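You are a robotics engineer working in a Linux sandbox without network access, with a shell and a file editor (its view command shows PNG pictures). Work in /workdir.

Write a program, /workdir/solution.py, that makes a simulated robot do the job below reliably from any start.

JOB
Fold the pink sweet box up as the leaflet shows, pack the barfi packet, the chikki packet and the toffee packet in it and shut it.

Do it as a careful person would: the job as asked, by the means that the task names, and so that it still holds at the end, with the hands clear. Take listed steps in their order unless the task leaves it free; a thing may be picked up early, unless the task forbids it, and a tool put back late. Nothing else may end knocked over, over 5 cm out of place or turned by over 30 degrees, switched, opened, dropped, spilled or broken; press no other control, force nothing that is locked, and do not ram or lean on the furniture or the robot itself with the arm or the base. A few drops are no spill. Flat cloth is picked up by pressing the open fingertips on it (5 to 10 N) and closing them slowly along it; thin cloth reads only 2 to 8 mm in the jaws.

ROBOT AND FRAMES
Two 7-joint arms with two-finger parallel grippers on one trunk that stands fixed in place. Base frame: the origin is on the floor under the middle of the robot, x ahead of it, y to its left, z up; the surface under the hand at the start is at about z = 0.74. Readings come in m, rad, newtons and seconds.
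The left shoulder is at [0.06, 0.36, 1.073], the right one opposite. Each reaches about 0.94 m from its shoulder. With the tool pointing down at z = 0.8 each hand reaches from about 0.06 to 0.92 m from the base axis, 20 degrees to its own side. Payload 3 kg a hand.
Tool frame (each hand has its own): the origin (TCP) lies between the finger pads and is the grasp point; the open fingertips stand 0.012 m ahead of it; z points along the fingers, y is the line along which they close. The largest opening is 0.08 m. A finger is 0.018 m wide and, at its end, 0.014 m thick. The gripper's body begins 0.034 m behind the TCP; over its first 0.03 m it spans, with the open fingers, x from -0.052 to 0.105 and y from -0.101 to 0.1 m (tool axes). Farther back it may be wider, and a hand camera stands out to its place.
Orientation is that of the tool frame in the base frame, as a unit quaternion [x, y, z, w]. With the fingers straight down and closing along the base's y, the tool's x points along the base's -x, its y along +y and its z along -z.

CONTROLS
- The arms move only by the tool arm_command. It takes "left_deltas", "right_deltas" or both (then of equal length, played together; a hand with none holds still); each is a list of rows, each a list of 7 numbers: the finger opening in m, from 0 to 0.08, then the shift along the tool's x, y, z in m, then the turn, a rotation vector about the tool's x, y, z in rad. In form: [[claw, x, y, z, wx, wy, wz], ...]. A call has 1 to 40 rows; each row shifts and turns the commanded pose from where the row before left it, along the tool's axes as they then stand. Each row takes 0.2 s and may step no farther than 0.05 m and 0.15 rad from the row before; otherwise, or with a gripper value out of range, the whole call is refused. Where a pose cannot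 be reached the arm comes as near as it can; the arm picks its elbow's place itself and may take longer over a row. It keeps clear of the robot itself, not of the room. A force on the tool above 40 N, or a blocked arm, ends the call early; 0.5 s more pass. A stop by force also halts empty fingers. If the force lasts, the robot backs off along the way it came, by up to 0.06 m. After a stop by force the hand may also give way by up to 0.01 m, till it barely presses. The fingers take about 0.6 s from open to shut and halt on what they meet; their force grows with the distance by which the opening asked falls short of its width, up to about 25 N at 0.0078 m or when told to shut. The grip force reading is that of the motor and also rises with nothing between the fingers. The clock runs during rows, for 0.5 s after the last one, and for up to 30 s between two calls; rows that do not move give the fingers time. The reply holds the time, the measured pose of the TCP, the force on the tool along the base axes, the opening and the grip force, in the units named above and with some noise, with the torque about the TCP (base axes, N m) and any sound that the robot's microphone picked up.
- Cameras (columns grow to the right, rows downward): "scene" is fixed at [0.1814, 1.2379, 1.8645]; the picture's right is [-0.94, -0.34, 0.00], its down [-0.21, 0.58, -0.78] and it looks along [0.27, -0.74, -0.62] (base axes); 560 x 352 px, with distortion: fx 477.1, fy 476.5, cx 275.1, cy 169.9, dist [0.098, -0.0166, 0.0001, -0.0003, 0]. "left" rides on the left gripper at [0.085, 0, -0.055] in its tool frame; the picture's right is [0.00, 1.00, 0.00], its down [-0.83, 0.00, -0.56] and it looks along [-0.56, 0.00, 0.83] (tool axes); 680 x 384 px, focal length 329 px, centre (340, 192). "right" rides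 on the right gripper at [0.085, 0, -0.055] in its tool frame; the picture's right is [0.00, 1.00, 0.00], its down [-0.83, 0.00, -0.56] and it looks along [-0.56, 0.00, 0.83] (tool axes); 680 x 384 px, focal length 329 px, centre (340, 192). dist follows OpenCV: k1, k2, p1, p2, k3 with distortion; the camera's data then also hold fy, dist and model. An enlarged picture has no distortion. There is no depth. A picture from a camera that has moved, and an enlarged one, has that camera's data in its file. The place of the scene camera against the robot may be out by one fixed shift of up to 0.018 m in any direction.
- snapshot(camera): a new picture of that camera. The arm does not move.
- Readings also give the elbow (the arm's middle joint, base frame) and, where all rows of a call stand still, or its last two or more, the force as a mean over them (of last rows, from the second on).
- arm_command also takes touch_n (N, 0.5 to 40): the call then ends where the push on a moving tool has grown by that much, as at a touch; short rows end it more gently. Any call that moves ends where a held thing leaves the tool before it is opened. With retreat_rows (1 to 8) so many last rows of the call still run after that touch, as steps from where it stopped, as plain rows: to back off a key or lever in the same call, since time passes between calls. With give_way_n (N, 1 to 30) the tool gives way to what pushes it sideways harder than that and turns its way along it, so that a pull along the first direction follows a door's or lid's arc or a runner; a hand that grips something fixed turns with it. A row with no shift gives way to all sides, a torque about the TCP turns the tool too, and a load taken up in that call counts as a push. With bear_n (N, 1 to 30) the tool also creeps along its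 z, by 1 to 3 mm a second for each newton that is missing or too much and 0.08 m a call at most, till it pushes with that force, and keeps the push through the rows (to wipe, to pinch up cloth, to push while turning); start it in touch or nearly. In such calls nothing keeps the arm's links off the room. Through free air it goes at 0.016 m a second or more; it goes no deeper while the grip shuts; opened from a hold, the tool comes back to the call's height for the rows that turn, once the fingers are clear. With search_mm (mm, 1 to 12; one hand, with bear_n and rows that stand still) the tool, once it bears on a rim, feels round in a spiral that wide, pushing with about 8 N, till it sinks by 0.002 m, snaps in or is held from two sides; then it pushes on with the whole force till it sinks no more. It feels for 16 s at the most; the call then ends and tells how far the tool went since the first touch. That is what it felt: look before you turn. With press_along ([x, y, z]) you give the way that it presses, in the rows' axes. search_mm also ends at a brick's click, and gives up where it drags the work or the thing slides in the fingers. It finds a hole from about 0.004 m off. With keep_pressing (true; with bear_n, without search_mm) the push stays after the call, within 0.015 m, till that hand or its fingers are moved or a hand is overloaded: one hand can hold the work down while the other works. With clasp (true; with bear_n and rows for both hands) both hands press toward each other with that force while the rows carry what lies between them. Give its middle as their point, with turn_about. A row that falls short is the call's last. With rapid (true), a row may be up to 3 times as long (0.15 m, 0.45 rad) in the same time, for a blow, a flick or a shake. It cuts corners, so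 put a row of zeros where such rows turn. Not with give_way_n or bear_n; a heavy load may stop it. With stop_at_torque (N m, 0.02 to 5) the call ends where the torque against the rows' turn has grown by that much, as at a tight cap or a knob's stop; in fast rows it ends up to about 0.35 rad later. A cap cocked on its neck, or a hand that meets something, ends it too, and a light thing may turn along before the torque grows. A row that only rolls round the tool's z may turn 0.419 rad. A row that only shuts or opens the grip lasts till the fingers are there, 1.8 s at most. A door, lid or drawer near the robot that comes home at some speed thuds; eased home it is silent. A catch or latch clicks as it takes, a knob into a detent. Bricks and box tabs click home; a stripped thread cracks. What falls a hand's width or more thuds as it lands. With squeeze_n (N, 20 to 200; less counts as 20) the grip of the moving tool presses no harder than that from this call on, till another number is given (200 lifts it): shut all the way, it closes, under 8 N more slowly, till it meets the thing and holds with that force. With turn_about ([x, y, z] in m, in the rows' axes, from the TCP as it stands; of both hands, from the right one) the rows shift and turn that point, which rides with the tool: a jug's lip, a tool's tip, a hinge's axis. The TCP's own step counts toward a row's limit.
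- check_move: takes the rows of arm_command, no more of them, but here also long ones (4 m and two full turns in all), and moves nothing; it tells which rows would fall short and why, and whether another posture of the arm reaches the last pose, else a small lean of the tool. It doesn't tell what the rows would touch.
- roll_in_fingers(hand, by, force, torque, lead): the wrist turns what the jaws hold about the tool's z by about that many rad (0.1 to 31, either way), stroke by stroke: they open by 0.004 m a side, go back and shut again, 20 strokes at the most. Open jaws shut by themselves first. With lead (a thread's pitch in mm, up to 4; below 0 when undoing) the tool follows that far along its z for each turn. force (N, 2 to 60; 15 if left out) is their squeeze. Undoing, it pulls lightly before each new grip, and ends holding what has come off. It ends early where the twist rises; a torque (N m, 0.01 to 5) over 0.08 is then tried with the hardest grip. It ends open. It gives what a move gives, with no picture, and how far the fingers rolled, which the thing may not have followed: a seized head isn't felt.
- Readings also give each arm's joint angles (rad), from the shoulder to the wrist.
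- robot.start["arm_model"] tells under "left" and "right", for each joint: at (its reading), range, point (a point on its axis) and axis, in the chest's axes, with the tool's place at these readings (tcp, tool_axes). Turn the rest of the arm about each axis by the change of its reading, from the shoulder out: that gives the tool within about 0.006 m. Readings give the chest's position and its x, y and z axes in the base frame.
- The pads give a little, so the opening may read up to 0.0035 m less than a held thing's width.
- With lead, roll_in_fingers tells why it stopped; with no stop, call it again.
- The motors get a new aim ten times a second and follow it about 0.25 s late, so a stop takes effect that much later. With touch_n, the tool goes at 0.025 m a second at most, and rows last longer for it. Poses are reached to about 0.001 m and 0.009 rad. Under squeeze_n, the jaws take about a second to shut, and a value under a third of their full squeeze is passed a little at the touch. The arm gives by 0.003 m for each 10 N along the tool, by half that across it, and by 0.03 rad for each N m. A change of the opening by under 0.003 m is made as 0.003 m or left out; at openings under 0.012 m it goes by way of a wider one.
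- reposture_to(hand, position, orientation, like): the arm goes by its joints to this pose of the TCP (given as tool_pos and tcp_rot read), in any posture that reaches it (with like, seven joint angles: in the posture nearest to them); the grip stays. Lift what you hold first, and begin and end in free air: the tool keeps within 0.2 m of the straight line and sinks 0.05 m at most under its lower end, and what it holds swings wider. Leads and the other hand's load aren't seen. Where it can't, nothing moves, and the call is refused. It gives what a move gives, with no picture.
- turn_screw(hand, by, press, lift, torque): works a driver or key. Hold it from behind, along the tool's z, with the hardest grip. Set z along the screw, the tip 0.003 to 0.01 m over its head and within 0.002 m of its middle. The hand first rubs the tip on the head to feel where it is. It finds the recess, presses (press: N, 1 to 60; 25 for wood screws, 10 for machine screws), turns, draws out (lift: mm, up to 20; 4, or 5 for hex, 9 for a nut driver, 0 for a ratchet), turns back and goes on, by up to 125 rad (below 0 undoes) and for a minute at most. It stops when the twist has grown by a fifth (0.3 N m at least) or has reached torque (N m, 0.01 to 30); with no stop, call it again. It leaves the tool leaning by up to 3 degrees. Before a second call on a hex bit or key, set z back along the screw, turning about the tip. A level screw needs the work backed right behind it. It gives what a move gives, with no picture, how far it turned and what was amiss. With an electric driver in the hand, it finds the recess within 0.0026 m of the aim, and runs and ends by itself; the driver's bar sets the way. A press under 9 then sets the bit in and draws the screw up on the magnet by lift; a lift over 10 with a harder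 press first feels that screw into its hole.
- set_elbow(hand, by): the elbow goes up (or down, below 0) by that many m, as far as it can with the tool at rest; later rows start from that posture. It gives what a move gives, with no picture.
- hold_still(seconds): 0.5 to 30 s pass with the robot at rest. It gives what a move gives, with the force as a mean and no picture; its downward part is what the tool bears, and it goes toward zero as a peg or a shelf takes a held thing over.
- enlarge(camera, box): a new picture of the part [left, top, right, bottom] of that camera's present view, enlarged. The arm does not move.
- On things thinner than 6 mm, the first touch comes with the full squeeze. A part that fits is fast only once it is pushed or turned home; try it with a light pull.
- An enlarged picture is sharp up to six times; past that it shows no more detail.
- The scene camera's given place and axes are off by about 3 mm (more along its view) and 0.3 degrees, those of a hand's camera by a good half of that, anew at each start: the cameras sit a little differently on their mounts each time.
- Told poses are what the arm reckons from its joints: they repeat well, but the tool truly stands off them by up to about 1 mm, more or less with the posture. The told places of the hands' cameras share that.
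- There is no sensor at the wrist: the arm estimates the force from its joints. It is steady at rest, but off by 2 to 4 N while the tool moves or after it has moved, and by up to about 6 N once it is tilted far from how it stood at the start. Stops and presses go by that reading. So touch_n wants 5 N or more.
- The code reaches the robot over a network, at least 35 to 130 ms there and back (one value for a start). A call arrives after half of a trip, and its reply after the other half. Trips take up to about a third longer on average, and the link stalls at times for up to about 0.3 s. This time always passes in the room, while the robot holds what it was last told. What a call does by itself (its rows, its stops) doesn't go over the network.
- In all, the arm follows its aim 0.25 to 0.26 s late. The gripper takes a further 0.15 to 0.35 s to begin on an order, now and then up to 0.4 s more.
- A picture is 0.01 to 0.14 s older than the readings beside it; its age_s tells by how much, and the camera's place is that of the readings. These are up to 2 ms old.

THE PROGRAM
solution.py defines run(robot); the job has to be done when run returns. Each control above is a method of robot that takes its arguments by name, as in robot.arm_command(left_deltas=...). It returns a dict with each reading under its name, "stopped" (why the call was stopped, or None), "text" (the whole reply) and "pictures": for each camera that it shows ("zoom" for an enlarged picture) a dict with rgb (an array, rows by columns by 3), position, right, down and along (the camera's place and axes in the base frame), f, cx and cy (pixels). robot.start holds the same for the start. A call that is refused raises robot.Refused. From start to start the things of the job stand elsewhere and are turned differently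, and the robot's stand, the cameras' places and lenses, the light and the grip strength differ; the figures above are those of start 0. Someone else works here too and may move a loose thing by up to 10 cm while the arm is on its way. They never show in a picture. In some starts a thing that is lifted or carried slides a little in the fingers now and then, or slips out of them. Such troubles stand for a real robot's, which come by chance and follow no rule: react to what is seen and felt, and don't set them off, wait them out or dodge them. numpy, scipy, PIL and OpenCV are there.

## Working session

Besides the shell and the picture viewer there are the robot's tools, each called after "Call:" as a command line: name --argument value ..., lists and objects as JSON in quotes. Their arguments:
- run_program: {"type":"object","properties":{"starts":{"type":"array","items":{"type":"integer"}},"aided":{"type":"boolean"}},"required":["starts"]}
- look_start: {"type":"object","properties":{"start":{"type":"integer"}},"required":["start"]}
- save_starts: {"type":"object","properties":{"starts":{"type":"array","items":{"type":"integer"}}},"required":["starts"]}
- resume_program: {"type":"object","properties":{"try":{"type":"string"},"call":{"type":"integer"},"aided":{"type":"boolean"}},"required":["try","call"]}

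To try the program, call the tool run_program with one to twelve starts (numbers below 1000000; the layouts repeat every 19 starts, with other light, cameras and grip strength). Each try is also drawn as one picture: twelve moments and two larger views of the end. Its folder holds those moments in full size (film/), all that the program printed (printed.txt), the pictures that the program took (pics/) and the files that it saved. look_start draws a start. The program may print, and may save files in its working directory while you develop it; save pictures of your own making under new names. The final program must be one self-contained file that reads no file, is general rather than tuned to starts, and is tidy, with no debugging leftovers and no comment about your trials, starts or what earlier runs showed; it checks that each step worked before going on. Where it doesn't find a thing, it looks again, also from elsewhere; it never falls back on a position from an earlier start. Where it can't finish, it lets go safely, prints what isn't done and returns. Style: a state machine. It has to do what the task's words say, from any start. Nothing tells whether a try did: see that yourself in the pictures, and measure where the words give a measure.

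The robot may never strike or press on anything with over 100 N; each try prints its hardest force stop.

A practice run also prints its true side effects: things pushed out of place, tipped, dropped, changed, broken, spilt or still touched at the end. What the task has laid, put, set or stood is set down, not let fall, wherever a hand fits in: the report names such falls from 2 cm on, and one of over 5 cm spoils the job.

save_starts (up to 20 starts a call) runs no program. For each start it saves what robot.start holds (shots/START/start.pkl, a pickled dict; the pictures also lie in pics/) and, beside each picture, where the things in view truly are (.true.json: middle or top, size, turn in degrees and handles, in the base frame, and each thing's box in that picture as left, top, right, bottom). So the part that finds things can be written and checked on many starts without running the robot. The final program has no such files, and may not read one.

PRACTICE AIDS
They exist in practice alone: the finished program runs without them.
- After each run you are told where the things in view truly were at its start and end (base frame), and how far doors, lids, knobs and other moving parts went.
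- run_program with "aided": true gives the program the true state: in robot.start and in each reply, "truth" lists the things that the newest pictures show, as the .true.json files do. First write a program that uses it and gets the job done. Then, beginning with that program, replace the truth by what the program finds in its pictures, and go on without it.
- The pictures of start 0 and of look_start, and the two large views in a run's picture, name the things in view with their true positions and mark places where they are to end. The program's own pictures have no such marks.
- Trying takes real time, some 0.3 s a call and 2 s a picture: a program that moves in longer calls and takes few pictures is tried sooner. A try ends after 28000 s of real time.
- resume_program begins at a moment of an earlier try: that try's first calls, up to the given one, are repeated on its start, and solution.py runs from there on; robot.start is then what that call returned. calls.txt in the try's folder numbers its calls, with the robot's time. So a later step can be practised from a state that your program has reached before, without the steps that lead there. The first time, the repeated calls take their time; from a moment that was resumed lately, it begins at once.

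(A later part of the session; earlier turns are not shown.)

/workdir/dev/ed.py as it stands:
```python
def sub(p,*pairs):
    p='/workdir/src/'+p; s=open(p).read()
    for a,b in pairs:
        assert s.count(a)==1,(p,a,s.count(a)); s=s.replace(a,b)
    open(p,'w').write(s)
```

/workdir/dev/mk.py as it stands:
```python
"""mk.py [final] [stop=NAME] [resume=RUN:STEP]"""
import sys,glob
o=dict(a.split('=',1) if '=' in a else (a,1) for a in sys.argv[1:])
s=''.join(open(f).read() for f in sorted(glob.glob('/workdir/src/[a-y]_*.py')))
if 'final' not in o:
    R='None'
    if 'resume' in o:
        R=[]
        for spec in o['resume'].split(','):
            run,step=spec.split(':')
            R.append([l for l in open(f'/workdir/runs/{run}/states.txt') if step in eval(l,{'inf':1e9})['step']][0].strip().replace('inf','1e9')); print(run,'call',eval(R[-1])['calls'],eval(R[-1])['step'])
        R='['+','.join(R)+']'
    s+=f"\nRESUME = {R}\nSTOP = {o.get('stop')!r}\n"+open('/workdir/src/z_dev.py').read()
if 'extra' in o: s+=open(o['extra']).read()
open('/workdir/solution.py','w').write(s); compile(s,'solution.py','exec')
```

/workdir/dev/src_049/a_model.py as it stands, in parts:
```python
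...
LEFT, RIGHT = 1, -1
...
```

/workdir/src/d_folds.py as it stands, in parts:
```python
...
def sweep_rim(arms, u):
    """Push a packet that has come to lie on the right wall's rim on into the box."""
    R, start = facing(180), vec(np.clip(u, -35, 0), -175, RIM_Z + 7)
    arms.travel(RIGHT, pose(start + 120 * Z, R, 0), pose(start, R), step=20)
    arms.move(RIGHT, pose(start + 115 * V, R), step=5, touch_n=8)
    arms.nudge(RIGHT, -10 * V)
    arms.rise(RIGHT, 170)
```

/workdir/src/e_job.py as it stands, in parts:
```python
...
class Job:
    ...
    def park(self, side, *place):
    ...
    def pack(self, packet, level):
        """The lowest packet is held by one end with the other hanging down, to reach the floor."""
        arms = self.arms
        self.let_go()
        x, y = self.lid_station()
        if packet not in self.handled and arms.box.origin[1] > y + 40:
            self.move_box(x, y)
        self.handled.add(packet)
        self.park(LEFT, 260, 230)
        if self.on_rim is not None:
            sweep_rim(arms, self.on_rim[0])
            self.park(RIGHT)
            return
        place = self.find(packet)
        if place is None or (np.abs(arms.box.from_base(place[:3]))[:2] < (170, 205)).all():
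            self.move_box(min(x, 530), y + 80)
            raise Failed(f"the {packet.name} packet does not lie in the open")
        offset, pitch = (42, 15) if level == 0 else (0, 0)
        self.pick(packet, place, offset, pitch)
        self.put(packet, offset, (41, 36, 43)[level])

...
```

```bash
cd /workdir; cut -c1-130 runs/055_start29/log.txt | head -70
```

```text
== pack the barfi packet #425 t=684
  fit#433 barfi 1.00 [ 548.6 -348.1  761.3  142.4] (array([ 2.6,  0.9, -4.7]), np.float64(0.4), 0)
  fit#435 barfi 1.00 [ 549.5 -349.5  761.8  142.3] (array([ 3.5, -0.5, -4.2]), np.float64(0.3), 0)
  fit#437 barfi 0.83 [ 549.2 -349.2  761.1  142.3] (array([ 3.2, -0.2, -4.9]), np.float64(0.3), 0)
  dropped [('barfi packet', array([ -46. , -173.7,    8. ]), 62, 180)]
!! pack the barfi packet: forced drop
  look#455l 0.87 at [555.9 165.6] -0.4 true[-0.7 -1.7] -0.0 B=89 L=-64 T=73/70 
  fit#462 barfi 1.00 [512.3  -3.3 753.7  62.4] (array([ 3.3,  2.7, -2.3]), np.float64(0.4), 180)
  fit#464 barfi 1.00 [511.3  -2.2 752.2  62.4] (array([ 2.3,  3.8, -3.8]), np.float64(0.4), 180)
  look#469r 0.76 at [555.2 163.6] -0.3 true[-0.   0.1] -0.1 B=89 L=-64 lw=94/90 
  look#477r 0.78 at [527.8 245.1] -0.1 true[-0.5 -0.1] -0.2 B=89 L=-63 lw=95/90 
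!! pack the barfi packet: the barfi packet does not lie in the open
  look#487l 0.88 at [527.4 247.6] -0.2 true[-0.4 -2.6] 0.2 B=89 L=-63 
  fit#494 barfi 1.00 [511.9  -2.8 751.9  62.5] (array([ 2.9,  3.2, -4.1]), np.float64(0.5), 180)
  fit#496 barfi 1.00 [509.8  -3.9 753.9  62.3] (array([ 0.8,  2.1, -2.1]), np.float64(0.3), 180)
  fit#498 barfi 0.83 [509.3  -4.7 754.8  62.3] (array([ 0.3,  1.3, -1.2]), np.float64(0.3), 180)
  look#506l 0.86 at [527.2 246.6] -0.2 true[-0.2 -1.6] 0.2 B=89 L=-63 T=73/70 
  look#515l 0.95 at [526.2 246.3] -0.6 true[-0.8 -1.3] 0.3 B=89 L=-63 T=73/70 
== pack the chikki packet #517 t=822
  look#523r 0.84 at [526.4 245.1] -0.5 true[-1.1 -0.4] -0.1 B=89 L=-62 
  look#531r 0.78 at [558.4 164.2] -0.6 true[-0.5 -0.6] 0.1 B=89 L=-62 lw=94/90 
  fit#540 chikki 1.00 [ 600.5 -280.6  762.6  142.4] (array([ 2.5,  0.4, -3.4]), np.float64(0.4), 0)
  fit#542 chikki 0.98 [ 601.4 -281.8  761.7  142.3] (array([ 3.4, -0.8, -4.3]), np.float64(0.3), 0)
  fit#544 chikki 0.99 [ 601.6 -282.5  762.2  142.3] (array([ 3.6, -1.5, -3.8]), np.float64(0.3), 0)
  dropped [('chikki packet', array([ -24.3, -197.5,    8. ]), 82, 180)]
!! pack the chikki packet: forced drop
  look#562l 0.89 at [558.1 165.6] -0.6 true[-0.7 -2. ] 0.1 B=89 L=-62 T=75/70 
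  fit#569 chikki 0.98 [535.2 -35.1 762.   82.1] (array([ 3.2, -2.1,  6. ]), np.float64(0.1), 180)
  fit#571 chikki 1.00 [534.5 -32.7 759.5  81.4] (array([2.5, 0.3, 3.5]), np.float64(-0.6), 180)
  look#577r 0.76 at [557.4 163.7] -0.3 true[ 0.3 -0.1] -0.0 B=89 L=-62 lw=93/90 
  look#585r 0.78 at [527.8 244.7] -0.9 true[-0.5 -0.6] 0.1 B=89 L=-61 lw=95/90 
!! pack the chikki packet: the chikki packet does not lie in the open
  look#595l 0.87 at [526.9 246.6] -0.3 true[-0.5 -1.7] -0.0 B=89 L=-60 
  fit#602 chikki 0.96 [534.9 -34.6 761.1  81.9] (array([ 2.9, -1.6,  5.1]), np.float64(-0.1), 180)
  fit#604 chikki 1.00 [534.  -32.5 759.3  81.6] (array([2. , 0.5, 3.3]), np.float64(-0.4), 180)
  fit#606 chikki 1.00 [533.7 -33.5 755.8  81.9] (array([ 1.7, -0.5, -0.2]), np.float64(-0.1), 180)
  look#614l 0.92 at [526.8 245.8] -0.4 true[-0.5 -1. ] 0.1 B=89 L=-61 
  look#623l 0.87 at [526.9 246.3] -0.3 true[-0.6 -1.5] -0.1 B=89 L=-60/-63 rw=93/90 
== pack the toffee packet #625 t=985
  look#631r 0.72 at [526.1 245.3] -0.2 true[ 0.2 -0.6] -0.3 B=89 L=-61 
  look#639r 0.79 at [556.  164.7] -0.7 true[-0.9 -1. ] 0.0 B=89 L=-60 lw=95/90 
  fit#648 toffee 1.00 [ 653.2 -212.6  761.   142.3] (array([ 3.2,  1.4, -5. ]), np.float64(0.3), 0)
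  fit#650 toffee 1.00 [ 652.6 -213.9  763.2  142.2] (array([ 2.6,  0.1, -2.8]), np.float64(0.2), 0)
  fit#652 toffee 1.00 [ 652.9 -214.7  762.7  142.3] (array([ 2.9, -0.7, -3.3]), np.float64(0.3), 0)
  dropped [('toffee packet', array([-11.1, -71.8,  71. ]), -91, 38)]
!! pack the toffee packet: forced drop
  look#670l 0.83 at [556.2 164.8] -0.7 true[-1.1 -2.2] 0.0 B=89 L=-60 
   >> #674 right hand out of reach, approached as far as the arm can: row 13 (row 13: the arm would meet the other arm; short by 0
   >> #676 right hand out of reach, approached as far as the arm can: row 3 (row 3: the arm would meet the other arm; short by 0.0
  look#678l 0.80 at [555.9 164.9] -0.8 true[-0.7 -2.4] 0.1 B=89 L=-60 rw=93/90 
   >> #684 right hand out of reach, approached as far as the arm can: row 2 (row 2: the arm would meet the other arm; short by 0.0
   >> #685 left hand out of reach, approached as far as the arm can: row 2 (row 2: the arm would meet the other arm; short by 0.01
   >> #686 left hand out of reach, approached as far as the arm can: row 1 (row 1: the arm would meet the other arm; short by 0.01
   >> #687 left hand out of reach, approached as far as the arm can: row 1 (row 1: the arm would meet the other arm; short by 0.01
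  look#688l 0.81 at [556.9 164.1] -0.6 true[-1.7 -1.5] -0.2 B=89 L=-63 rw=93/90 
!! The box is packed and shut.
```

```bash
cd /workdir && grep -E "^#(67[0-9]|68[0-9]) " runs/055_start29/moves.txt | sed -E 's/ \|.*//; s/ (B|F|L|T|l[a-z]+|r[a-z]+)=[-0-9.]+//g; s/ +/ /g' | cut -c1-120; cat > /tmp/e8.py <<'P'
exec(open('/workdir/dev/ed.py').read())
sub('e_job.py',
('''        if self.on_rim is not None:
            sweep_rim(arms, self.on_rim[0])
            return
        self.park(LEFT, 260, 230)
''','''        self.park(LEFT, 260, 230)
        if self.on_rim is not None:
            sweep_rim(arms, self.on_rim[0])
            self.park(RIGHT)
            return
'''))
P
python3 /tmp/e8.py; python3 dev/mk.py "resume=049_start33:roll the left" "stop=fold the right wing"
```

```text
#671 1056.5 l[ 30.6 -0.1 198.7] F[-0.8 1.3 -0.6] g79.6 true[-1.1 -2.3] 0.0
#673 1060.9 r[ -9.3 -175.3 79.3] F[ 0.4 -1.5 -1.8] g0.0 true[-1. -2.2] 0.0
#674 1064.1 r[ -10.7 -117.7 79.2] F[ 2.5 -0.9 -1.6] g0.0 true[-1. -2.2] 0.0
#675 1065.5 r[ -9.8 -127.9 79.5] F[ 1.8 -0.4 -1.4] g0.0 true[-1. -2.2] 0.0
#676 1066.6 r[ -10. -128.3 126.2] F[0.6 0.4 0.5] g0.0 true[-1. -2.2] 0.0
#677 1069.8 l[ 6. 199.6 231.3] F[-1.1 0.4 -0.1] g79.6 true[-1. -2.2] 0.0
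#679 1073.2 l[ 30.5 -0.4 198.6] F[ 0.3 2. -0.2] g79.6 true[-0.7 -2.4] 0.1
#681 1076.1 r[ -32.4 -174.8 79.2] F[ 0.3 2.3 -1.3] g0.0 true[-0.7 -2.4] 0.1
#682 1081.8 r[-32.2 -60. 78.4] F[-1.1 -0. -3.2] g0.0 true[-0.7 -2.4] 0.1
#683 1083.1 r[-32.2 -69.9 78.8] F[-0.2 0.9 -1.6] g0.0 true[-0.7 -2.4] 0.1
#684 1084.1 r[-32. -69.2 94.6] F[-0. 0.1 -0.4] g0.0 true[-0.7 -2.4] 0.1
#685 1085.1 l[ 29. 20.5 202.1] F[-0.9 0.7 1.2] g79.6 true[-0.7 -2.4] 0.1
#686 1085.8 l[ 28.5 22.6 203.1] F[ 0.8 -1. -1.1] g79.6 true[-0.7 -2.4] 0.1
#687 1086.6 l[ 28.5 22.5 202.9] F[ 0.8 -1. -1.1] g79.6 true[-0.7 -2.4] 0.1
#689 1087.7 l[ 33.2 0.3 199. ] F[0.1 1.8 0.1] g79.6 true[-1.7 -1.5] -0.2
049_start33 call 206 roll the left wall
```

```bash
cd /workdir && python3 dev/mk.py
```

```text
(no output)
```

Call:
run_program --starts '[33,34,36,37,21,22,24,26,28,32]' --aided true

```text
start 33: the program ran to its end; ended at 827 s after 532 calls; force stops 0; side effects: none; picture: runs/056_start33/film.png
truly, at the start (base frame, m): pink sweet box middle [0.603, 0.183, 0.741], turned -89.0 degrees; barfi packet middle [0.72, -0.184, 0.758], turned 156.0 degrees; pink sweet box inside top [0.607, 0.183, 0.743], turned -89.0 degrees; chikki packet middle [0.685, -0.261, 0.758], turned 156.0 degrees; toffee packet middle [0.65, -0.338, 0.758], turned 156.0 degrees; pink sweet box left outer wall middle [0.6, 0.312, 0.741], turned to -0.0 degrees (shut 90.0, open 0.0); pink sweet box left back ear middle [0.688, 0.299, 0.741], turned to 0.0 degrees (shut 90.0, open 0.0); pink sweet box back wall middle [0.692, 0.185, 0.741], turned to -0.0 degrees (shut 90.0, open 0.0); pink sweet box left front ear middle [0.512, 0.295, 0.741], turned to -0.0 degrees (shut 90.0, open 0.0); pink sweet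 box left wall top middle [0.599, 0.351, 0.741], turned to 0.0 degrees (shut 90.0, open 0.0); pink sweet box front wall middle [0.514, 0.181, 0.741], turned to 0.0 degrees (shut 90.0, open 0.0); pink sweet box left inner wall middle [0.598, 0.389, 0.741], turned to 0.0 degrees (shut 90.0, open 0.0); pink sweet box left lid wing middle [0.777, 0.296, 0.741], turned to 0.0 degrees (shut 90.0, open 0.0); pink sweet box lid middle [0.78, 0.187, 0.741], turned to -0.0 degrees (shut 90.0, open 0.0); pink sweet box right outer wall middle [0.606, 0.054, 0.741], turned to -0.0 degrees (shut 90.0, open 0.0); pink sweet box right back ear middle [0.694, 0.071, 0.741], turned to 0.0 degrees (shut 90.0, open 0.0)
truly, at the end (base frame, m): pink sweet box middle [0.555, 0.164, 0.741], turned -90.0 degrees; barfi packet middle [0.564, 0.162, 0.751], turned 89.0 degrees; pink sweet box inside top [0.559, 0.164, 0.743], turned -90.0 degrees; chikki packet middle [0.561, 0.165, 0.767], turned 90.0 degrees; pink sweet box right lid wing middle [0.646, 0.082, 0.858], turned to 90.3 degrees (shut 90.0, open 0.0); pink sweet box left lid wing middle [0.647, 0.245, 0.858], turned to 91.0 degrees (shut 90.0, open 0.0); pink sweet box right wall top middle [0.554, 0.074, 0.813], turned to 80.8 degrees (shut 90.0, open 0.0); pink sweet box left wall top middle [0.555, 0.254, 0.813], turned to 89.3 degrees (shut 90.0, open 0.0); pink sweet box right outer wall middle [0.554, 0.07, 0.777], turned to 89.7 degrees (shut 90.0, open 0.0); pink sweet box left outer wall middle [0.555, 0.258, 0.777], turned to 89.6 degrees (shut 90.0, open 0.0); pink sweet box right inner wall middle [0.554, 0.078, 0.779], turned to 98.5 degrees (shut 90.0, open 0.0); pink sweet box right back ear middle [0.585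, 0.074, 0.776], turned to 89.5 degrees (shut 90.0, open 0.0); pink sweet box left inner wall middle [0.555, 0.25, 0.778], turned to 90.1 degrees (shut 90.0, open 0.0); pink sweet box left back ear middle [0.586, 0.254, 0.776], turned to 89.5 degrees (shut 90.0, open 0.0); pink sweet box right front ear middle [0.524, 0.074, 0.776], turned to 89.5 degrees (shut 90.0, open 0.0); pink sweet box left front ear middle [0.525, 0.254, 0.776], turned to 89.5 degrees (shut 90.0, open 0.0)
truly, parts that move: pink sweet box left outer wall turns from 90 (shut) to 0 (open) degrees: -0 at the start, -0 to 90.4 on the way, 89.6 at the end; pink sweet box left back ear turns from 90 (shut) to 0 (open) degrees: 0 at the start, -27.8 to 148.4 on the way, 89.5 at the end; pink sweet box back wall turns from 90 (shut) to 0 (open) degrees: -0 at the start, -0 to 148.3 on the way, 88.9 at the end; pink sweet box left front ear turns from 90 (shut) to 0 (open) degrees: -0 at the start, -7.1 to 148.3 on the way, 89.5 at the end; pink sweet box left wall top turns from 90 (shut) to 0 (open) degrees: 0 at the start, 0 to 90.5 on the way, 89.3 at the end; pink sweet box front wall turns from 90 (shut) to 0 (open) degrees: 0 at the start, 0 to 139.9 on the way, 89.3 at the end; pink sweet box left inner wall turns from 90 (shut) to 0 (open) degrees: 0 at the start, 0 to 102.2 on the way, 90.1 at the end; pink sweet box left lid wing turns from 90 (shut) to 0 (open) degrees: 0 at the start, -1.2 to 154.5 on the way, 91 at the end
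pack the toffee packet: a move was stopped: stopped in row 3 (right hand): the arm was blocked; the commanded pose is now the measured one
pack the toffee packet: a move was stopped: stopped in row 3 (right hand): the arm was blocked; the commanded pose is now the measured one
pack the toffee packet: a move was stopped: stopped in row 3 (right hand): the arm was blocked (forearm on something outside); the commanded pose is now the measured one
pack the toffee packet: a move was stopped: stopped in row 5 (right hand): the arm was blocked; the commanded pose is now the measured one
pack the toffee packet: a move was stopped: stopped in row 2 (right hand): the arm was blocked (forearm on something outside); the commanded pose is now the measured one
pack the toffee packet: a move was stopped: stopped in row 2 (right hand): the arm was blocked (forearm on something outside); the commanded pose is now the measured one
pack the toffee packet: a move was stopped: stopped in row 2 (right hand): the arm was blocked; the commanded pose is now the measured one
pack the toffee packet: a move was stopped: stopped in row 2 (right hand): the arm was blocked; the commanded pose is now the measured one
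pack the toffee packet: a move was stopped: stopped in row 2 (right hand): the arm was blocked; the commanded pose is now the measured one
pack the toffee packet: a move was stopped: stopped in row 2 (right hand): the arm was blocked (forearm on something outside); the commanded pose is now the measured one
Not done: pack the toffee packet and what follows.

start 34: the program ran to its end; ended at 1135 s after 704 calls; force stops 0; side effects: none; picture: runs/056_start34/film.png
truly, at the start (base frame, m): pink sweet box middle [0.467, 0.102, 0.741], turned -76.0 degrees; barfi packet middle [0.707, -0.167, 0.758], turned 177.0 degrees; pink sweet box inside top [0.471, 0.103, 0.743], turned -76.0 degrees; chikki packet middle [0.702, -0.252, 0.758], turned 177.0 degrees; toffee packet middle [0.698, -0.337, 0.758], turned 177.0 degrees; pink sweet box lid middle [0.639, 0.145, 0.741], turned to -0.0 degrees (shut 90.0, open 0.0); pink sweet box back wall middle [0.554, 0.124, 0.741], turned to -0.0 degrees (shut 90.0, open 0.0); sweets board middle [0.702, -0.252, 0.745], turned 177.0 degrees; pink sweet box left lid wing middle [0.613, 0.25, 0.741], turned to 0.0 degrees (shut 90.0, open 0.0); pink sweet box left back ear middle [0.525, 0.234, 0.741], turned to 0.0 degrees (shut 90.0, open 0.0); pink sweet box tuck flap middle [0.721, 0.165, 0.741], turned to -0.0 degrees (shut 90.0, open 0.0); pink sweet box right lid wing middle [0.665, 0.04, 0.741], turned to 0.0 degrees (shut 90.0, open 0.0); pink sweet box right back ear middle [0.58, 0.013, 0.741], turned to 0.0 degrees (shut 90.0, open 0.0); pink sweet box left outer wall middle [0.436, 0.227, 0.741], turned to -0.0 degrees (shut 90.0, open 0.0); pink sweet box right outer wall middle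 [0.498, -0.023, 0.741], turned to -0.0 degrees (shut 90.0, open 0.0); pink sweet box right inner wall middle [0.517, -0.098, 0.741], turned to 0.0 degrees (shut 90.0, open 0.0)
truly, at the end (base frame, m): pink sweet box right wall top middle [0.55, 0.072, 0.813], turned to 89.4 degrees (shut 90.0, open 0.0); pink sweet box left wall top middle [0.537, 0.252, 0.813], turned to 90.0 degrees (shut 90.0, open 0.0); pink sweet box right lid wing middle [0.551, 0.081, 0.784], turned to 90.7 degrees (shut 90.0, open 0.0); pink sweet box right outer wall middle [0.55, 0.069, 0.777], turned to 89.6 degrees (shut 90.0, open 0.0); pink sweet box left lid wing middle [0.54, 0.244, 0.784], turned to 90.3 degrees (shut 90.0, open 0.0); pink sweet box left outer wall middle [0.537, 0.256, 0.777], turned to 89.6 degrees (shut 90.0, open 0.0); pink sweet box right inner wall middle [0.55, 0.076, 0.778], turned to 90.0 degrees (shut 90.0, open 0.0); pink sweet box left inner wall middle [0.538, 0.249, 0.778], turned to 89.5 degrees (shut 90.0, open 0.0); pink sweet box lid middle [0.544, 0.162, 0.81], turned to 91.4 degrees (shut 90.0, open 0.0); pink sweet box back wall middle [0.597, 0.166, 0.777], turned to 91.0 degrees (shut 90.0, open 0.0); pink sweet box tuck flap middle [0.492, 0.159, 0.776], turned to 88.2 degrees (shut 90.0, open 0.0); pink sweet box front wall middle [0.489, 0.159, 0.777], turned to 89.3 degrees (shut 90.0, open 0.0); sweets board middle [0.702, -0.252, 0.745], turned 177.0 degrees; sweet box leaflet middle [0.946, 0.094, 0.873], turned -96.0 degrees
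truly, parts that move: pink sweet box lid turns from 90 (shut) to 0 (open) degrees: -0 at the start, -106 to 91.4 on the way, 91.4 at the end; pink sweet box back wall turns from 90 (shut) to 0 (open) degrees: -0 at the start, -0 to 148.3 on the way, 91 at the end; pink sweet box left lid wing turns from 90 (shut) to 0 (open) degrees: 0 at the start, -1.5 to 153.8 on the way, 90.3 at the end; pink sweet box left back ear turns from 90 (shut) to 0 (open) degrees: 0 at the start, -27.9 to 148.9 on the way, 89.5 at the end; pink sweet box tuck flap turns from 90 (shut) to 0 (open) degrees: -0 at the start, -1.5 to 129.5 on the way, 88.2 at the end; pink sweet box right lid wing turns from 90 (shut) to 0 (open) degrees: 0 at the start, -1.6 to 154.6 on the way, 90.7 at the end; pink sweet box right back ear turns from 90 (shut) to 0 (open) degrees: 0 at the start, -27.9 to 148.5 on the way, 89.5 at the end; pink sweet box left outer wall turns from 90 (shut) to 0 (open) degrees: -0 at the start, -0 to 90.4 on the way, 89.6 at the end
pack the barfi packet: a move was stopped: stopped in row 8 (right hand): the held thing left the tool; the commanded pose is now the measured one
pack the barfi packet: a move was stopped: stopped in row 4 (right hand): the held thing left the tool; the commanded pose is now the measured one
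pack the barfi packet: the barfi packet has been moved
pack the barfi packet: the barfi packet does not lie in the open
The box is packed and shut.

start 36: the program ran to its end; ended at 858 s after 546 calls; force stops 0; side effects: none; picture: runs/056_start36/film.png
truly, at the start (base frame, m): pink sweet box middle [0.508, 0.132, 0.741], turned -109.0 degrees; barfi packet middle [0.49, -0.208, 0.758], turned -139.0 degrees; pink sweet box inside top [0.512, 0.131, 0.743], turned -109.0 degrees; chikki packet middle [0.545, -0.272, 0.758], turned -139.0 degrees; toffee packet middle [0.601, -0.336, 0.758], turned -139.0 degrees; sweets board middle [0.545, -0.272, 0.745], turned -139.0 degrees; pink sweet box back wall middle [0.593, 0.103, 0.741], turned to -0.0 degrees (shut 90.0, open 0.0); pink sweet box front wall middle [0.423, 0.16, 0.741], turned to 0.0 degrees (shut 90.0, open 0.0); pink sweet box left outer wall middle [0.549, 0.254, 0.741], turned to -0.0 degrees (shut 90.0, open 0.0); pink sweet box left back ear middle [0.628, 0.212, 0.741], turned to 0.0 degrees (shut 90.0, open 0.0); pink sweet box left front ear middle [0.461, 0.268, 0.741], turned to -0.0 degrees (shut 90.0, open 0.0); pink sweet box right outer wall middle [0.467, 0.01, 0.741], turned to -0.0 degrees (shut 90.0, open 0.0); pink sweet box left wall top middle [0.561, 0.291, 0.741], turned to 0.0 degrees (shut 90.0, open 0.0); pink sweet box right back ear middle [0.555, -0.004, 0.741], turned to 0.0 degrees (shut 90.0, open 0.0); pink sweet box right front ear middle [0.388, 0.052, 0.741], turned to -0.0 degrees (shut 90.0, open 0.0); pink sweet box lid middle [0.676, 0.075, 0.741], turned to -0.0 degrees (shut 90.0, open 0.0)
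truly, at the end (base frame, m): pink sweet box middle [0.553, 0.166, 0.741], turned -90.0 degrees; barfi packet middle [0.56, 0.164, 0.751], turned 90.0 degrees; pink sweet box inside top [0.557, 0.166, 0.743], turned -90.0 degrees; chikki packet middle [0.558, 0.167, 0.767], turned 91.0 degrees; toffee packet middle [0.601, -0.336, 0.758], turned -139.0 degrees; pink sweet box left lid wing middle [0.644, 0.248, 0.858], turned to 90.8 degrees (shut 90.0, open 0.0); pink sweet box right lid wing middle [0.645, 0.085, 0.858], turned to 90.2 degrees (shut 90.0, open 0.0); pink sweet box right wall top middle [0.553, 0.076, 0.813], turned to 90.0 degrees (shut 90.0, open 0.0); pink sweet box left wall top middle [0.552, 0.256, 0.812], turned to 90.4 degrees (shut 90.0, open 0.0); pink sweet box right outer wall middle [0.553, 0.073, 0.777], turned to 89.6 degrees (shut 90.0, open 0.0); pink sweet box left outer wall middle [0.552, 0.26, 0.777], turned to 89.6 degrees (shut 90.0, open 0.0); pink sweet box right inner wall middle [0.553, 0.08, 0.778], turned to 89.5 degrees (shut 90.0, open 0.0); pink sweet box right back ear middle [0.584, 0.076, 0.776], turned to 89.5 degrees (shut 90.0, open 0.0); pink sweet box left inner wall middle [0.552, 0.253, 0.778], turned to 89.0 degrees (shut 90.0, open 0.0); pink sweet box left back ear middle [0.583, 0.257, 0.776], turned to 89.5 degrees (shut 90.0, open 0.0); pink sweet box right front ear middle [0.523, 0.076, 0.776], turned to 89.5 degrees (shut 90.0, open 0.0)
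truly, parts that move: pink sweet box back wall turns from 90 (shut) to 0 (open) degrees: -0 at the start, -0 to 148.1 on the way, 88.8 at the end; pink sweet box front wall turns from 90 (shut) to 0 (open) degrees: 0 at the start, 0 to 140.5 on the way, 89.1 at the end; pink sweet box left outer wall turns from 90 (shut) to 0 (open) degrees: -0 at the start, -0 to 90.4 on the way, 89.6 at the end; pink sweet box left back ear turns from 90 (shut) to 0 (open) degrees: 0 at the start, -27.8 to 147.5 on the way, 89.5 at the end; pink sweet box left front ear turns from 90 (shut) to 0 (open) degrees: -0 at the start, -8.3 to 147.5 on the way, 89.5 at the end; pink sweet box right outer wall turns from 90 (shut) to 0 (open) degrees: -0 at the start, -0.2 to 90.4 on the way, 89.6 at the end; pink sweet box left wall top turns from 90 (shut) to 0 (open) degrees: 0 at the start, 0 to 99.2 on the way, 90.4 at the end; pink sweet box right back ear turns from 90 (shut) to 0 (open) degrees: 0 at the start, -27.8 to 148.2 on the way, 89.5 at the end
pack the toffee packet: a move was stopped: stopped in row 2 (right hand): the arm was blocked (forearm on something outside); the commanded pose is now the measured one
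pack the toffee packet: a move was stopped: stopped in row 3 (right hand): the arm was blocked (forearm on something outside); the commanded pose is now the measured one
pack the toffee packet: a move was stopped: stopped in row 2 (right hand): the arm was blocked; the commanded pose is now the measured one
pack the toffee packet: a move was stopped: stopped in row 2 (right hand): the arm was blocked (forearm on something outside); the commanded pose is now the measured one
pack the toffee packet: a move was stopped: stopped in row 2 (right hand): the arm was blocked (forearm on something outside); the commanded pose is now the measured one
pack the toffee packet: a move was stopped: stopped in row 3 (right hand): the arm was blocked (forearm on something outside); the commanded pose is now the measured one
pack the toffee packet: a move was stopped: stopped in row 3 (right hand): the arm was blocked (forearm on something outside); the commanded pose is now the measured one
pack the toffee packet: a move was stopped: stopped in row 2 (right hand): the arm was blocked; the commanded pose is now the measured one
pack the toffee packet: a move was stopped: stopped in row 2 (right hand): the arm was blocked; the commanded pose is now the measured one
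pack the toffee packet: a move was stopped: stopped in row 3 (right hand): the arm was blocked; the commanded pose is now the measured one
Not done: pack the toffee packet and what follows.

start 37: the program ran to its end; ended at 964 s after 596 calls; force stops 0; side effects: none; picture: runs/056_start37/film.png
truly, at the start (base frame, m): pink sweet box middle [0.522, 0.078, 0.741], turned -109.0 degrees; barfi packet middle [0.475, -0.303, 0.758], turned -114.0 degrees; pink sweet box inside top [0.525, 0.077, 0.743], turned -109.0 degrees; chikki packet middle [0.553, -0.338, 0.758], turned -114.0 degrees; toffee packet middle [0.631, -0.372, 0.758], turned -114.0 degrees; pink sweet box back wall middle [0.606, 0.049, 0.741], turned to -0.0 degrees (shut 90.0, open 0.0); pink sweet box left outer wall middle [0.564, 0.2, 0.741], turned to -0.0 degrees (shut 90.0, open 0.0); pink sweet box front wall middle [0.437, 0.107, 0.741], turned to 0.0 degrees (shut 90.0, open 0.0); pink sweet box left back ear middle [0.642, 0.157, 0.741], turned to 0.0 degrees (shut 90.0, open 0.0); pink sweet box left front ear middle [0.476, 0.214, 0.741], turned to -0.0 degrees (shut 90.0, open 0.0); pink sweet box left wall top middle [0.576, 0.237, 0.741], turned to 0.0 degrees (shut 90.0, open 0.0); sweets board middle [0.553, -0.338, 0.745], turned -114.0 degrees; pink sweet box left inner wall middle [0.589, 0.273, 0.741], turned to 0.0 degrees (shut 90.0, open 0.0); pink sweet box right outer wall middle [0.48, -0.044, 0.741], turned to -0.0 degrees (shut 90.0, open 0.0); pink sweet box lid middle [0.689, 0.02, 0.741], turned to -0.0 degrees (shut 90.0, open 0.0); pink sweet box right back ear middle [0.568, -0.059, 0.741], turned to 0.0 degrees (shut 90.0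, open 0.0)
truly, at the end (base frame, m): pink sweet box right wall top middle [0.555, 0.071, 0.813], turned to 80.7 degrees (shut 90.0, open 0.0); pink sweet box left wall top middle [0.548, 0.252, 0.813], turned to 88.6 degrees (shut 90.0, open 0.0); pink sweet box right lid wing middle [0.557, 0.08, 0.784], turned to 90.1 degrees (shut 90.0, open 0.0); pink sweet box right outer wall middle [0.556, 0.068, 0.777], turned to 89.7 degrees (shut 90.0, open 0.0); pink sweet box left lid wing middle [0.55, 0.243, 0.784], turned to 90.2 degrees (shut 90.0, open 0.0); pink sweet box left outer wall middle [0.548, 0.255, 0.777], turned to 89.6 degrees (shut 90.0, open 0.0); pink sweet box right inner wall middle [0.555, 0.075, 0.779], turned to 98.6 degrees (shut 90.0, open 0.0); pink sweet box left inner wall middle [0.548, 0.248, 0.778], turned to 90.9 degrees (shut 90.0, open 0.0); pink sweet box lid middle [0.552, 0.161, 0.811], turned to 91.0 degrees (shut 90.0, open 0.0); pink sweet box back wall middle [0.605, 0.164, 0.777], turned to 91.0 degrees (shut 90.0, open 0.0); pink sweet box tuck flap middle [0.5, 0.159, 0.777], turned to 88.7 degrees (shut 90.0, open 0.0); pink sweet box front wall middle [0.497, 0.159, 0.777], turned to 89.3 degrees (shut 90.0, open 0.0); sweets board middle [0.553, -0.338, 0.745], turned -114.0 degrees; sweet box leaflet middle [0.942, 0.03, 0.873], turned -90.0 degrees
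truly, parts that move: pink sweet box back wall turns from 90 (shut) to 0 (open) degrees: -0 at the start, -0 to 148.2 on the way, 91 at the end; pink sweet box left outer wall turns from 90 (shut) to 0 (open) degrees: -0 at the start, -0.1 to 90.4 on the way, 89.6 at the end; pink sweet box front wall turns from 90 (shut) to 0 (open) degrees: 0 at the start, 0 to 141.5 on the way, 89.3 at the end; pink sweet box left back ear turns from 90 (shut) to 0 (open) degrees: 0 at the start, -27.8 to 147.3 on the way, 89.5 at the end; pink sweet box left front ear turns from 90 (shut) to 0 (open) degrees: -0 at the start, -10.5 to 148 on the way, 89.5 at the end; pink sweet box left wall top turns from 90 (shut) to 0 (open) degrees: 0 at the start, 0 to 89.8 on the way, 88.6 at the end; pink sweet box left inner wall turns from 90 (shut) to 0 (open) degrees: 0 at the start, 0 to 111.2 on the way, 90.9 at the end; pink sweet box right outer wall turns from 90 (shut) to 0 (open) degrees: -0 at the start, -0 to 90.4 on the way, 89.7 at the end
pack the toffee packet: a move was stopped: stopped in row 2 (right hand): the arm was blocked (forearm on something outside); the commanded pose is now the measured one
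pack the toffee packet: a move was stopped: stopped in row 9 (right hand): the arm was blocked (forearm on something outside); the commanded pose is now the measured one
The box is packed and shut.

start 21: the program ran to its end; ended at 1119 s after 686 calls; force stops 1, the hardest at 40 N; side effects: none; picture: runs/056_start21/film.png
truly, at the start (base frame, m): pink sweet box middle [0.531, 0.116, 0.741], turned -90.0 degrees; barfi packet middle [0.737, -0.143, 0.758], turned 172.0 degrees; pink sweet box inside top [0.535, 0.116, 0.743], turned -90.0 degrees; chikki packet middle [0.726, -0.227, 0.758], turned 172.0 degrees; toffee packet middle [0.714, -0.311, 0.758], turned 172.0 degrees; pink sweet box left back ear middle [0.619, 0.23, 0.741], turned to 0.0 degrees (shut 90.0, open 0.0); pink sweet box left lid wing middle [0.708, 0.225, 0.741], turned to 0.0 degrees (shut 90.0, open 0.0); pink sweet box back wall middle [0.621, 0.116, 0.741], turned to -0.0 degrees (shut 90.0, open 0.0); sweets board middle [0.726, -0.227, 0.745], turned 172.0 degrees; pink sweet box lid middle [0.709, 0.116, 0.741], turned to -0.0 degrees (shut 90.0, open 0.0); pink sweet box left outer wall middle [0.531, 0.245, 0.741], turned to -0.0 degrees (shut 90.0, open 0.0); pink sweet box left wall top middle [0.531, 0.284, 0.741], turned to 0.0 degrees (shut 90.0, open 0.0); pink sweet box tuck flap middle [0.793, 0.117, 0.741], turned to -0.0 degrees (shut 90.0, open 0.0); pink sweet box left inner wall middle [0.531, 0.322, 0.741], turned to 0.0 degrees (shut 90.0, open 0.0); pink sweet box right back ear middle [0.62, 0.002, 0.741], turned to 0.0 degrees (shut 90.0, open 0.0); pink sweet box right lid wing middle [0.709, 0.008, 0.741], turned to 0.0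 degrees (shut 90.0, open 0.0)
truly, at the end (base frame, m): pink sweet box middle [0.555, 0.166, 0.741], turned -90.0 degrees; barfi packet middle [0.563, 0.163, 0.751], turned 88.0 degrees; pink sweet box inside top [0.559, 0.166, 0.743], turned -90.0 degrees; chikki packet middle [0.562, 0.166, 0.767], turned 88.0 degrees; toffee packet middle [0.714, -0.311, 0.758], turned 172.0 degrees; pink sweet box left lid wing middle [0.646, 0.247, 0.858], turned to 90.6 degrees (shut 90.0, open 0.0); pink sweet box left wall top middle [0.555, 0.256, 0.813], turned to 89.1 degrees (shut 90.0, open 0.0); pink sweet box left outer wall middle [0.555, 0.259, 0.777], turned to 89.6 degrees (shut 90.0, open 0.0); pink sweet box left inner wall middle [0.555, 0.252, 0.778], turned to 90.4 degrees (shut 90.0, open 0.0); pink sweet box left back ear middle [0.585, 0.256, 0.776], turned to 89.5 degrees (shut 90.0, open 0.0); pink sweet box left front ear middle [0.525, 0.256, 0.776], turned to 89.5 degrees (shut 90.0, open 0.0); pink sweet box tuck flap middle [0.702, 0.165, 0.889], turned to 69.3 degrees (shut 90.0, open 0.0); pink sweet box lid middle [0.657, 0.166, 0.835], turned to -64.4 degrees (shut 90.0, open 0.0); pink sweet box back wall middle [0.609, 0.166, 0.777], turned to 89.3 degrees (shut 90.0, open 0.0); pink sweet box front wall middle [0.501, 0.166, 0.777], turned to 89.7 degrees (shut 90.0, open 0.0); pink sweet box right lid wing middle [0.646, 0.084, 0.858], turned to 90.2 degrees (shut 90.0, open 0.0)
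truly, parts that move: pink sweet box left back ear turns from 90 (shut) to 0 (open) degrees: 0 at the start, -30.3 to 147 on the way, 89.5 at the end; pink sweet box left lid wing turns from 90 (shut) to 0 (open) degrees: 0 at the start, -1.3 to 154 on the way, 90.6 at the end; pink sweet box back wall turns from 90 (shut) to 0 (open) degrees: -0 at the start, -0 to 148.9 on the way, 89.3 at the end; pink sweet box lid turns from 90 (shut) to 0 (open) degrees: -0 at the start, -106.5 to 8.9 on the way, -64.4 at the end; pink sweet box left outer wall turns from 90 (shut) to 0 (open) degrees: -0 at the start, -0 to 90.4 on the way, 89.6 at the end; pink sweet box left wall top turns from 90 (shut) to 0 (open) degrees: 0 at the start, 0 to 90.3 on the way, 89.1 at the end; pink sweet box tuck flap turns from 90 (shut) to 0 (open) degrees: -0 at the start, -1.4 to 129.5 on the way, 69.3 at the end; pink sweet box left inner wall turns from 90 (shut) to 0 (open) degrees: 0 at the start, 0 to 107.3 on the way, 90.4 at the end
roll the left wall: a move was stopped: stopped in row 1 (right hand): the force on the tool passed its limit at 40 N (the readings are from after the stop); the commanded pose is now the measured one
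pack the barfi packet: the fingers had no room beside the barfi packet
pack the barfi packet: the fingers had no room beside the barfi packet
pack the barfi packet: the fingers had no room beside the barfi packet
pack the barfi packet: the fingers had no room beside the barfi packet
pack the toffee packet: a move was stopped: stopped in row 2 (right hand): the arm was blocked (forearm on something outside); the commanded pose is now the measured one
pack the toffee packet: a move was stopped: stopped in row 3 (right hand): the arm was blocked (forearm on something outside); the commanded pose is now the measured one
pack the toffee packet: a move was stopped: stopped in row 2 (right hand): the arm was blocked; the commanded pose is now the measured one
pack the toffee packet: a move was stopped: stopped in row 2 (right hand): the arm was blocked (forearm on something outside); the commanded pose is now the measured one
pack the toffee packet: a move was stopped: stopped in row 3 (right hand): the arm was blocked (forearm on something outside); the commanded pose is now the measured one
pack the toffee packet: a move was stopped: stopped in row 3 (right hand): the arm was blocked (forearm on something outside); the commanded pose is now the measured one
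pack the toffee packet: a move was stopped: stopped in row 2 (right hand): the arm was blocked; the commanded pose is now the measured one
pack the toffee packet: a move was stopped: stopped in row 2 (right hand): the arm was blocked (forearm on something outside); the commanded pose is now the measured one
pack the toffee packet: a move was stopped: stopped in row 2 (right hand): the arm was blocked; the commanded pose is now the measured one
pack the toffee packet: a move was stopped: stopped in row 3 (right hand): the arm was blocked; the commanded pose is now the measured one
Not done: pack the toffee packet and what follows.
pack the toffee packet: a move was stopped: stopped in row 2 (right hand): the arm was blocked (forearm on something outside); the commanded pose is now the measured one

start 22: the program ran to its end; ended at 964 s after 601 calls; force stops 0; side effects: none; picture: runs/056_start22/film.png
truly, at the start (base frame, m): pink sweet box middle [0.527, 0.127, 0.741], turned -86.0 degrees; barfi packet middle [0.584, -0.203, 0.758], turned -175.0 degrees; pink sweet box inside top [0.531, 0.128, 0.743], turned -86.0 degrees; chikki packet middle [0.592, -0.287, 0.758], turned -175.0 degrees; toffee packet middle [0.599, -0.372, 0.758], turned -175.0 degrees; pink sweet box front wall middle [0.438, 0.122, 0.741], turned to 0.0 degrees (shut 90.0, open 0.0); pink sweet box left front ear middle [0.432, 0.235, 0.741], turned to -0.0 degrees (shut 90.0, open 0.0); pink sweet box left outer wall middle [0.519, 0.256, 0.741], turned to -0.0 degrees (shut 90.0, open 0.0); pink sweet box back wall middle [0.617, 0.133, 0.741], turned to -0.0 degrees (shut 90.0, open 0.0); pink sweet box left wall top middle [0.516, 0.295, 0.741],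 turned to 0.0 degrees (shut 90.0, open 0.0); pink sweet box left back ear middle [0.608, 0.247, 0.741], turned to 0.0 degrees (shut 90.0, open 0.0); pink sweet box right front ear middle [0.447, 0.008, 0.741], turned to -0.0 degrees (shut 90.0, open 0.0); pink sweet box right outer wall middle [0.536, -0.001, 0.741], turned to -0.0 degrees (shut 90.0, open 0.0); pink sweet box right back ear middle [0.622, 0.019, 0.741], turned to 0.0 degrees (shut 90.0, open 0.0); pink sweet box left inner wall middle [0.514, 0.333, 0.741], turned to 0.0 degrees (shut 90.0, open 0.0); sweets board middle [0.592, -0.287, 0.745], turned -175.0 degrees
truly, at the end (base frame, m): pink sweet box right wall top middle [0.549, 0.076, 0.813], turned to 80.6 degrees (shut 90.0, open 0.0); pink sweet box left wall top middle [0.55, 0.257, 0.813], turned to 89.4 degrees (shut 90.0, open 0.0); pink sweet box right lid wing middle [0.551, 0.084, 0.784], turned to 90.3 degrees (shut 90.0, open 0.0); pink sweet box right outer wall middle [0.549, 0.073, 0.777], turned to 89.7 degrees (shut 90.0, open 0.0); pink sweet box left outer wall middle [0.551, 0.26, 0.777], turned to 89.6 degrees (shut 90.0, open 0.0); pink sweet box left lid wing middle [0.552, 0.248, 0.784], turned to 91.1 degrees (shut 90.0, open 0.0); pink sweet box right inner wall middle [0.549, 0.08, 0.779], turned to 98.8 degrees (shut 90.0, open 0.0); pink sweet box left inner wall middle [0.55, 0.253, 0.778], turned to 90.0 degrees (shut 90.0, open 0.0); pink sweet box lid middle [0.55, 0.166, 0.81], turned to 91.5 degrees (shut 90.0, open 0.0); pink sweet box back wall middle [0.603, 0.166, 0.777], turned to 91.0 degrees (shut 90.0, open 0.0); pink sweet box front wall middle [0.495, 0.167, 0.777], turned to 89.3 degrees (shut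 90.0, open 0.0); sweets board middle [0.592, -0.287, 0.745], turned -175.0 degrees; sweet box leaflet middle [0.941, 0.141, 0.873], turned -85.0 degrees
truly, parts that move: pink sweet box front wall turns from 90 (shut) to 0 (open) degrees: 0 at the start, 0 to 141.6 on the way, 89.3 at the end; pink sweet box left front ear turns from 90 (shut) to 0 (open) degrees: -0 at the start, -10.7 to 148.5 on the way, 89.5 at the end; pink sweet box left outer wall turns from 90 (shut) to 0 (open) degrees: -0 at the start, -0 to 90.4 on the way, 89.6 at the end; pink sweet box back wall turns from 90 (shut) to 0 (open) degrees: -0 at the start, -0 to 148.4 on the way, 91 at the end; pink sweet box left wall top turns from 90 (shut) to 0 (open) degrees: 0 at the start, 0 to 90.4 on the way, 89.4 at the end; pink sweet box left back ear turns from 90 (shut) to 0 (open) degrees: 0 at the start, -28 to 151.8 on the way, 89.5 at the end; pink sweet box right front ear turns from 90 (shut) to 0 (open) degrees: -0 at the start, -10.7 to 147.7 on the way, 89.5 at the end; pink sweet box right outer wall turns from 90 (shut) to 0 (open) degrees: -0 at the start, -0.2 to 90.4 on the way, 89.7 at the end
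pack the toffee packet: a move was stopped: stopped in row 3 (right hand): the arm was blocked (forearm on something outside); the commanded pose is now the measured one
pack the toffee packet: a move was stopped: stopped in row 2 (right hand): the arm was blocked (forearm on something outside); the commanded pose is now the measured one
pack the toffee packet: a move was stopped: stopped in row 3 (right hand): the arm was blocked (forearm on something outside); the commanded pose is now the measured one
pack the toffee packet: a move was stopped: stopped in row 2 (right hand): the arm was blocked; the commanded pose is now the measured one
pack the toffee packet: a move was stopped: stopped in row 4 (right hand): the arm was blocked (forearm on something outside); the commanded pose is now the measured one
The box is packed and shut.

start 24: the program ran to its end; ended at 881 s after 536 calls; force stops 0; side effects: none; picture: runs/056_start24/film.png
truly, at the start (base frame, m): pink sweet box middle [0.436, 0.131, 0.741], turned -97.0 degrees; barfi packet middle [0.441, -0.342, 0.758], turned -39.0 degrees; pink sweet box inside top [0.44, 0.131, 0.743], turned -97.0 degrees; chikki packet middle [0.494, -0.276, 0.758], turned -39.0 degrees; toffee packet middle [0.547, -0.209, 0.758], turned -39.0 degrees; sweets board middle [0.494, -0.276, 0.745], turned -39.0 degrees; pink sweet box back wall middle [0.525, 0.12, 0.741], turned to -0.0 degrees (shut 90.0, open 0.0); pink sweet box lid middle [0.612, 0.108, 0.741], turned to -0.0 degrees (shut 90.0, open 0.0); pink sweet box left back ear middle [0.539, 0.233, 0.741], turned to 0.0 degrees (shut 90.0, open 0.0); pink sweet box left lid wing middle [0.626, 0.216, 0.741], turned to 0.0 degrees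 (shut 90.0, open 0.0); pink sweet box right back ear middle [0.509, 0.007, 0.741], turned to 0.0 degrees (shut 90.0, open 0.0); pink sweet box left outer wall middle [0.453, 0.259, 0.741], turned to -0.0 degrees (shut 90.0, open 0.0); pink sweet box right lid wing middle [0.598, 0.001, 0.741], turned to 0.0 degrees (shut 90.0, open 0.0); pink sweet box right outer wall middle [0.42, 0.003, 0.741], turned to -0.0 degrees (shut 90.0, open 0.0); pink sweet box tuck flap middle [0.696, 0.097, 0.741], turned to -0.0 degrees (shut 90.0, open 0.0); pink sweet box left wall top middle [0.458, 0.298, 0.741], turned to 0.0 degrees (shut 90.0, open 0.0)
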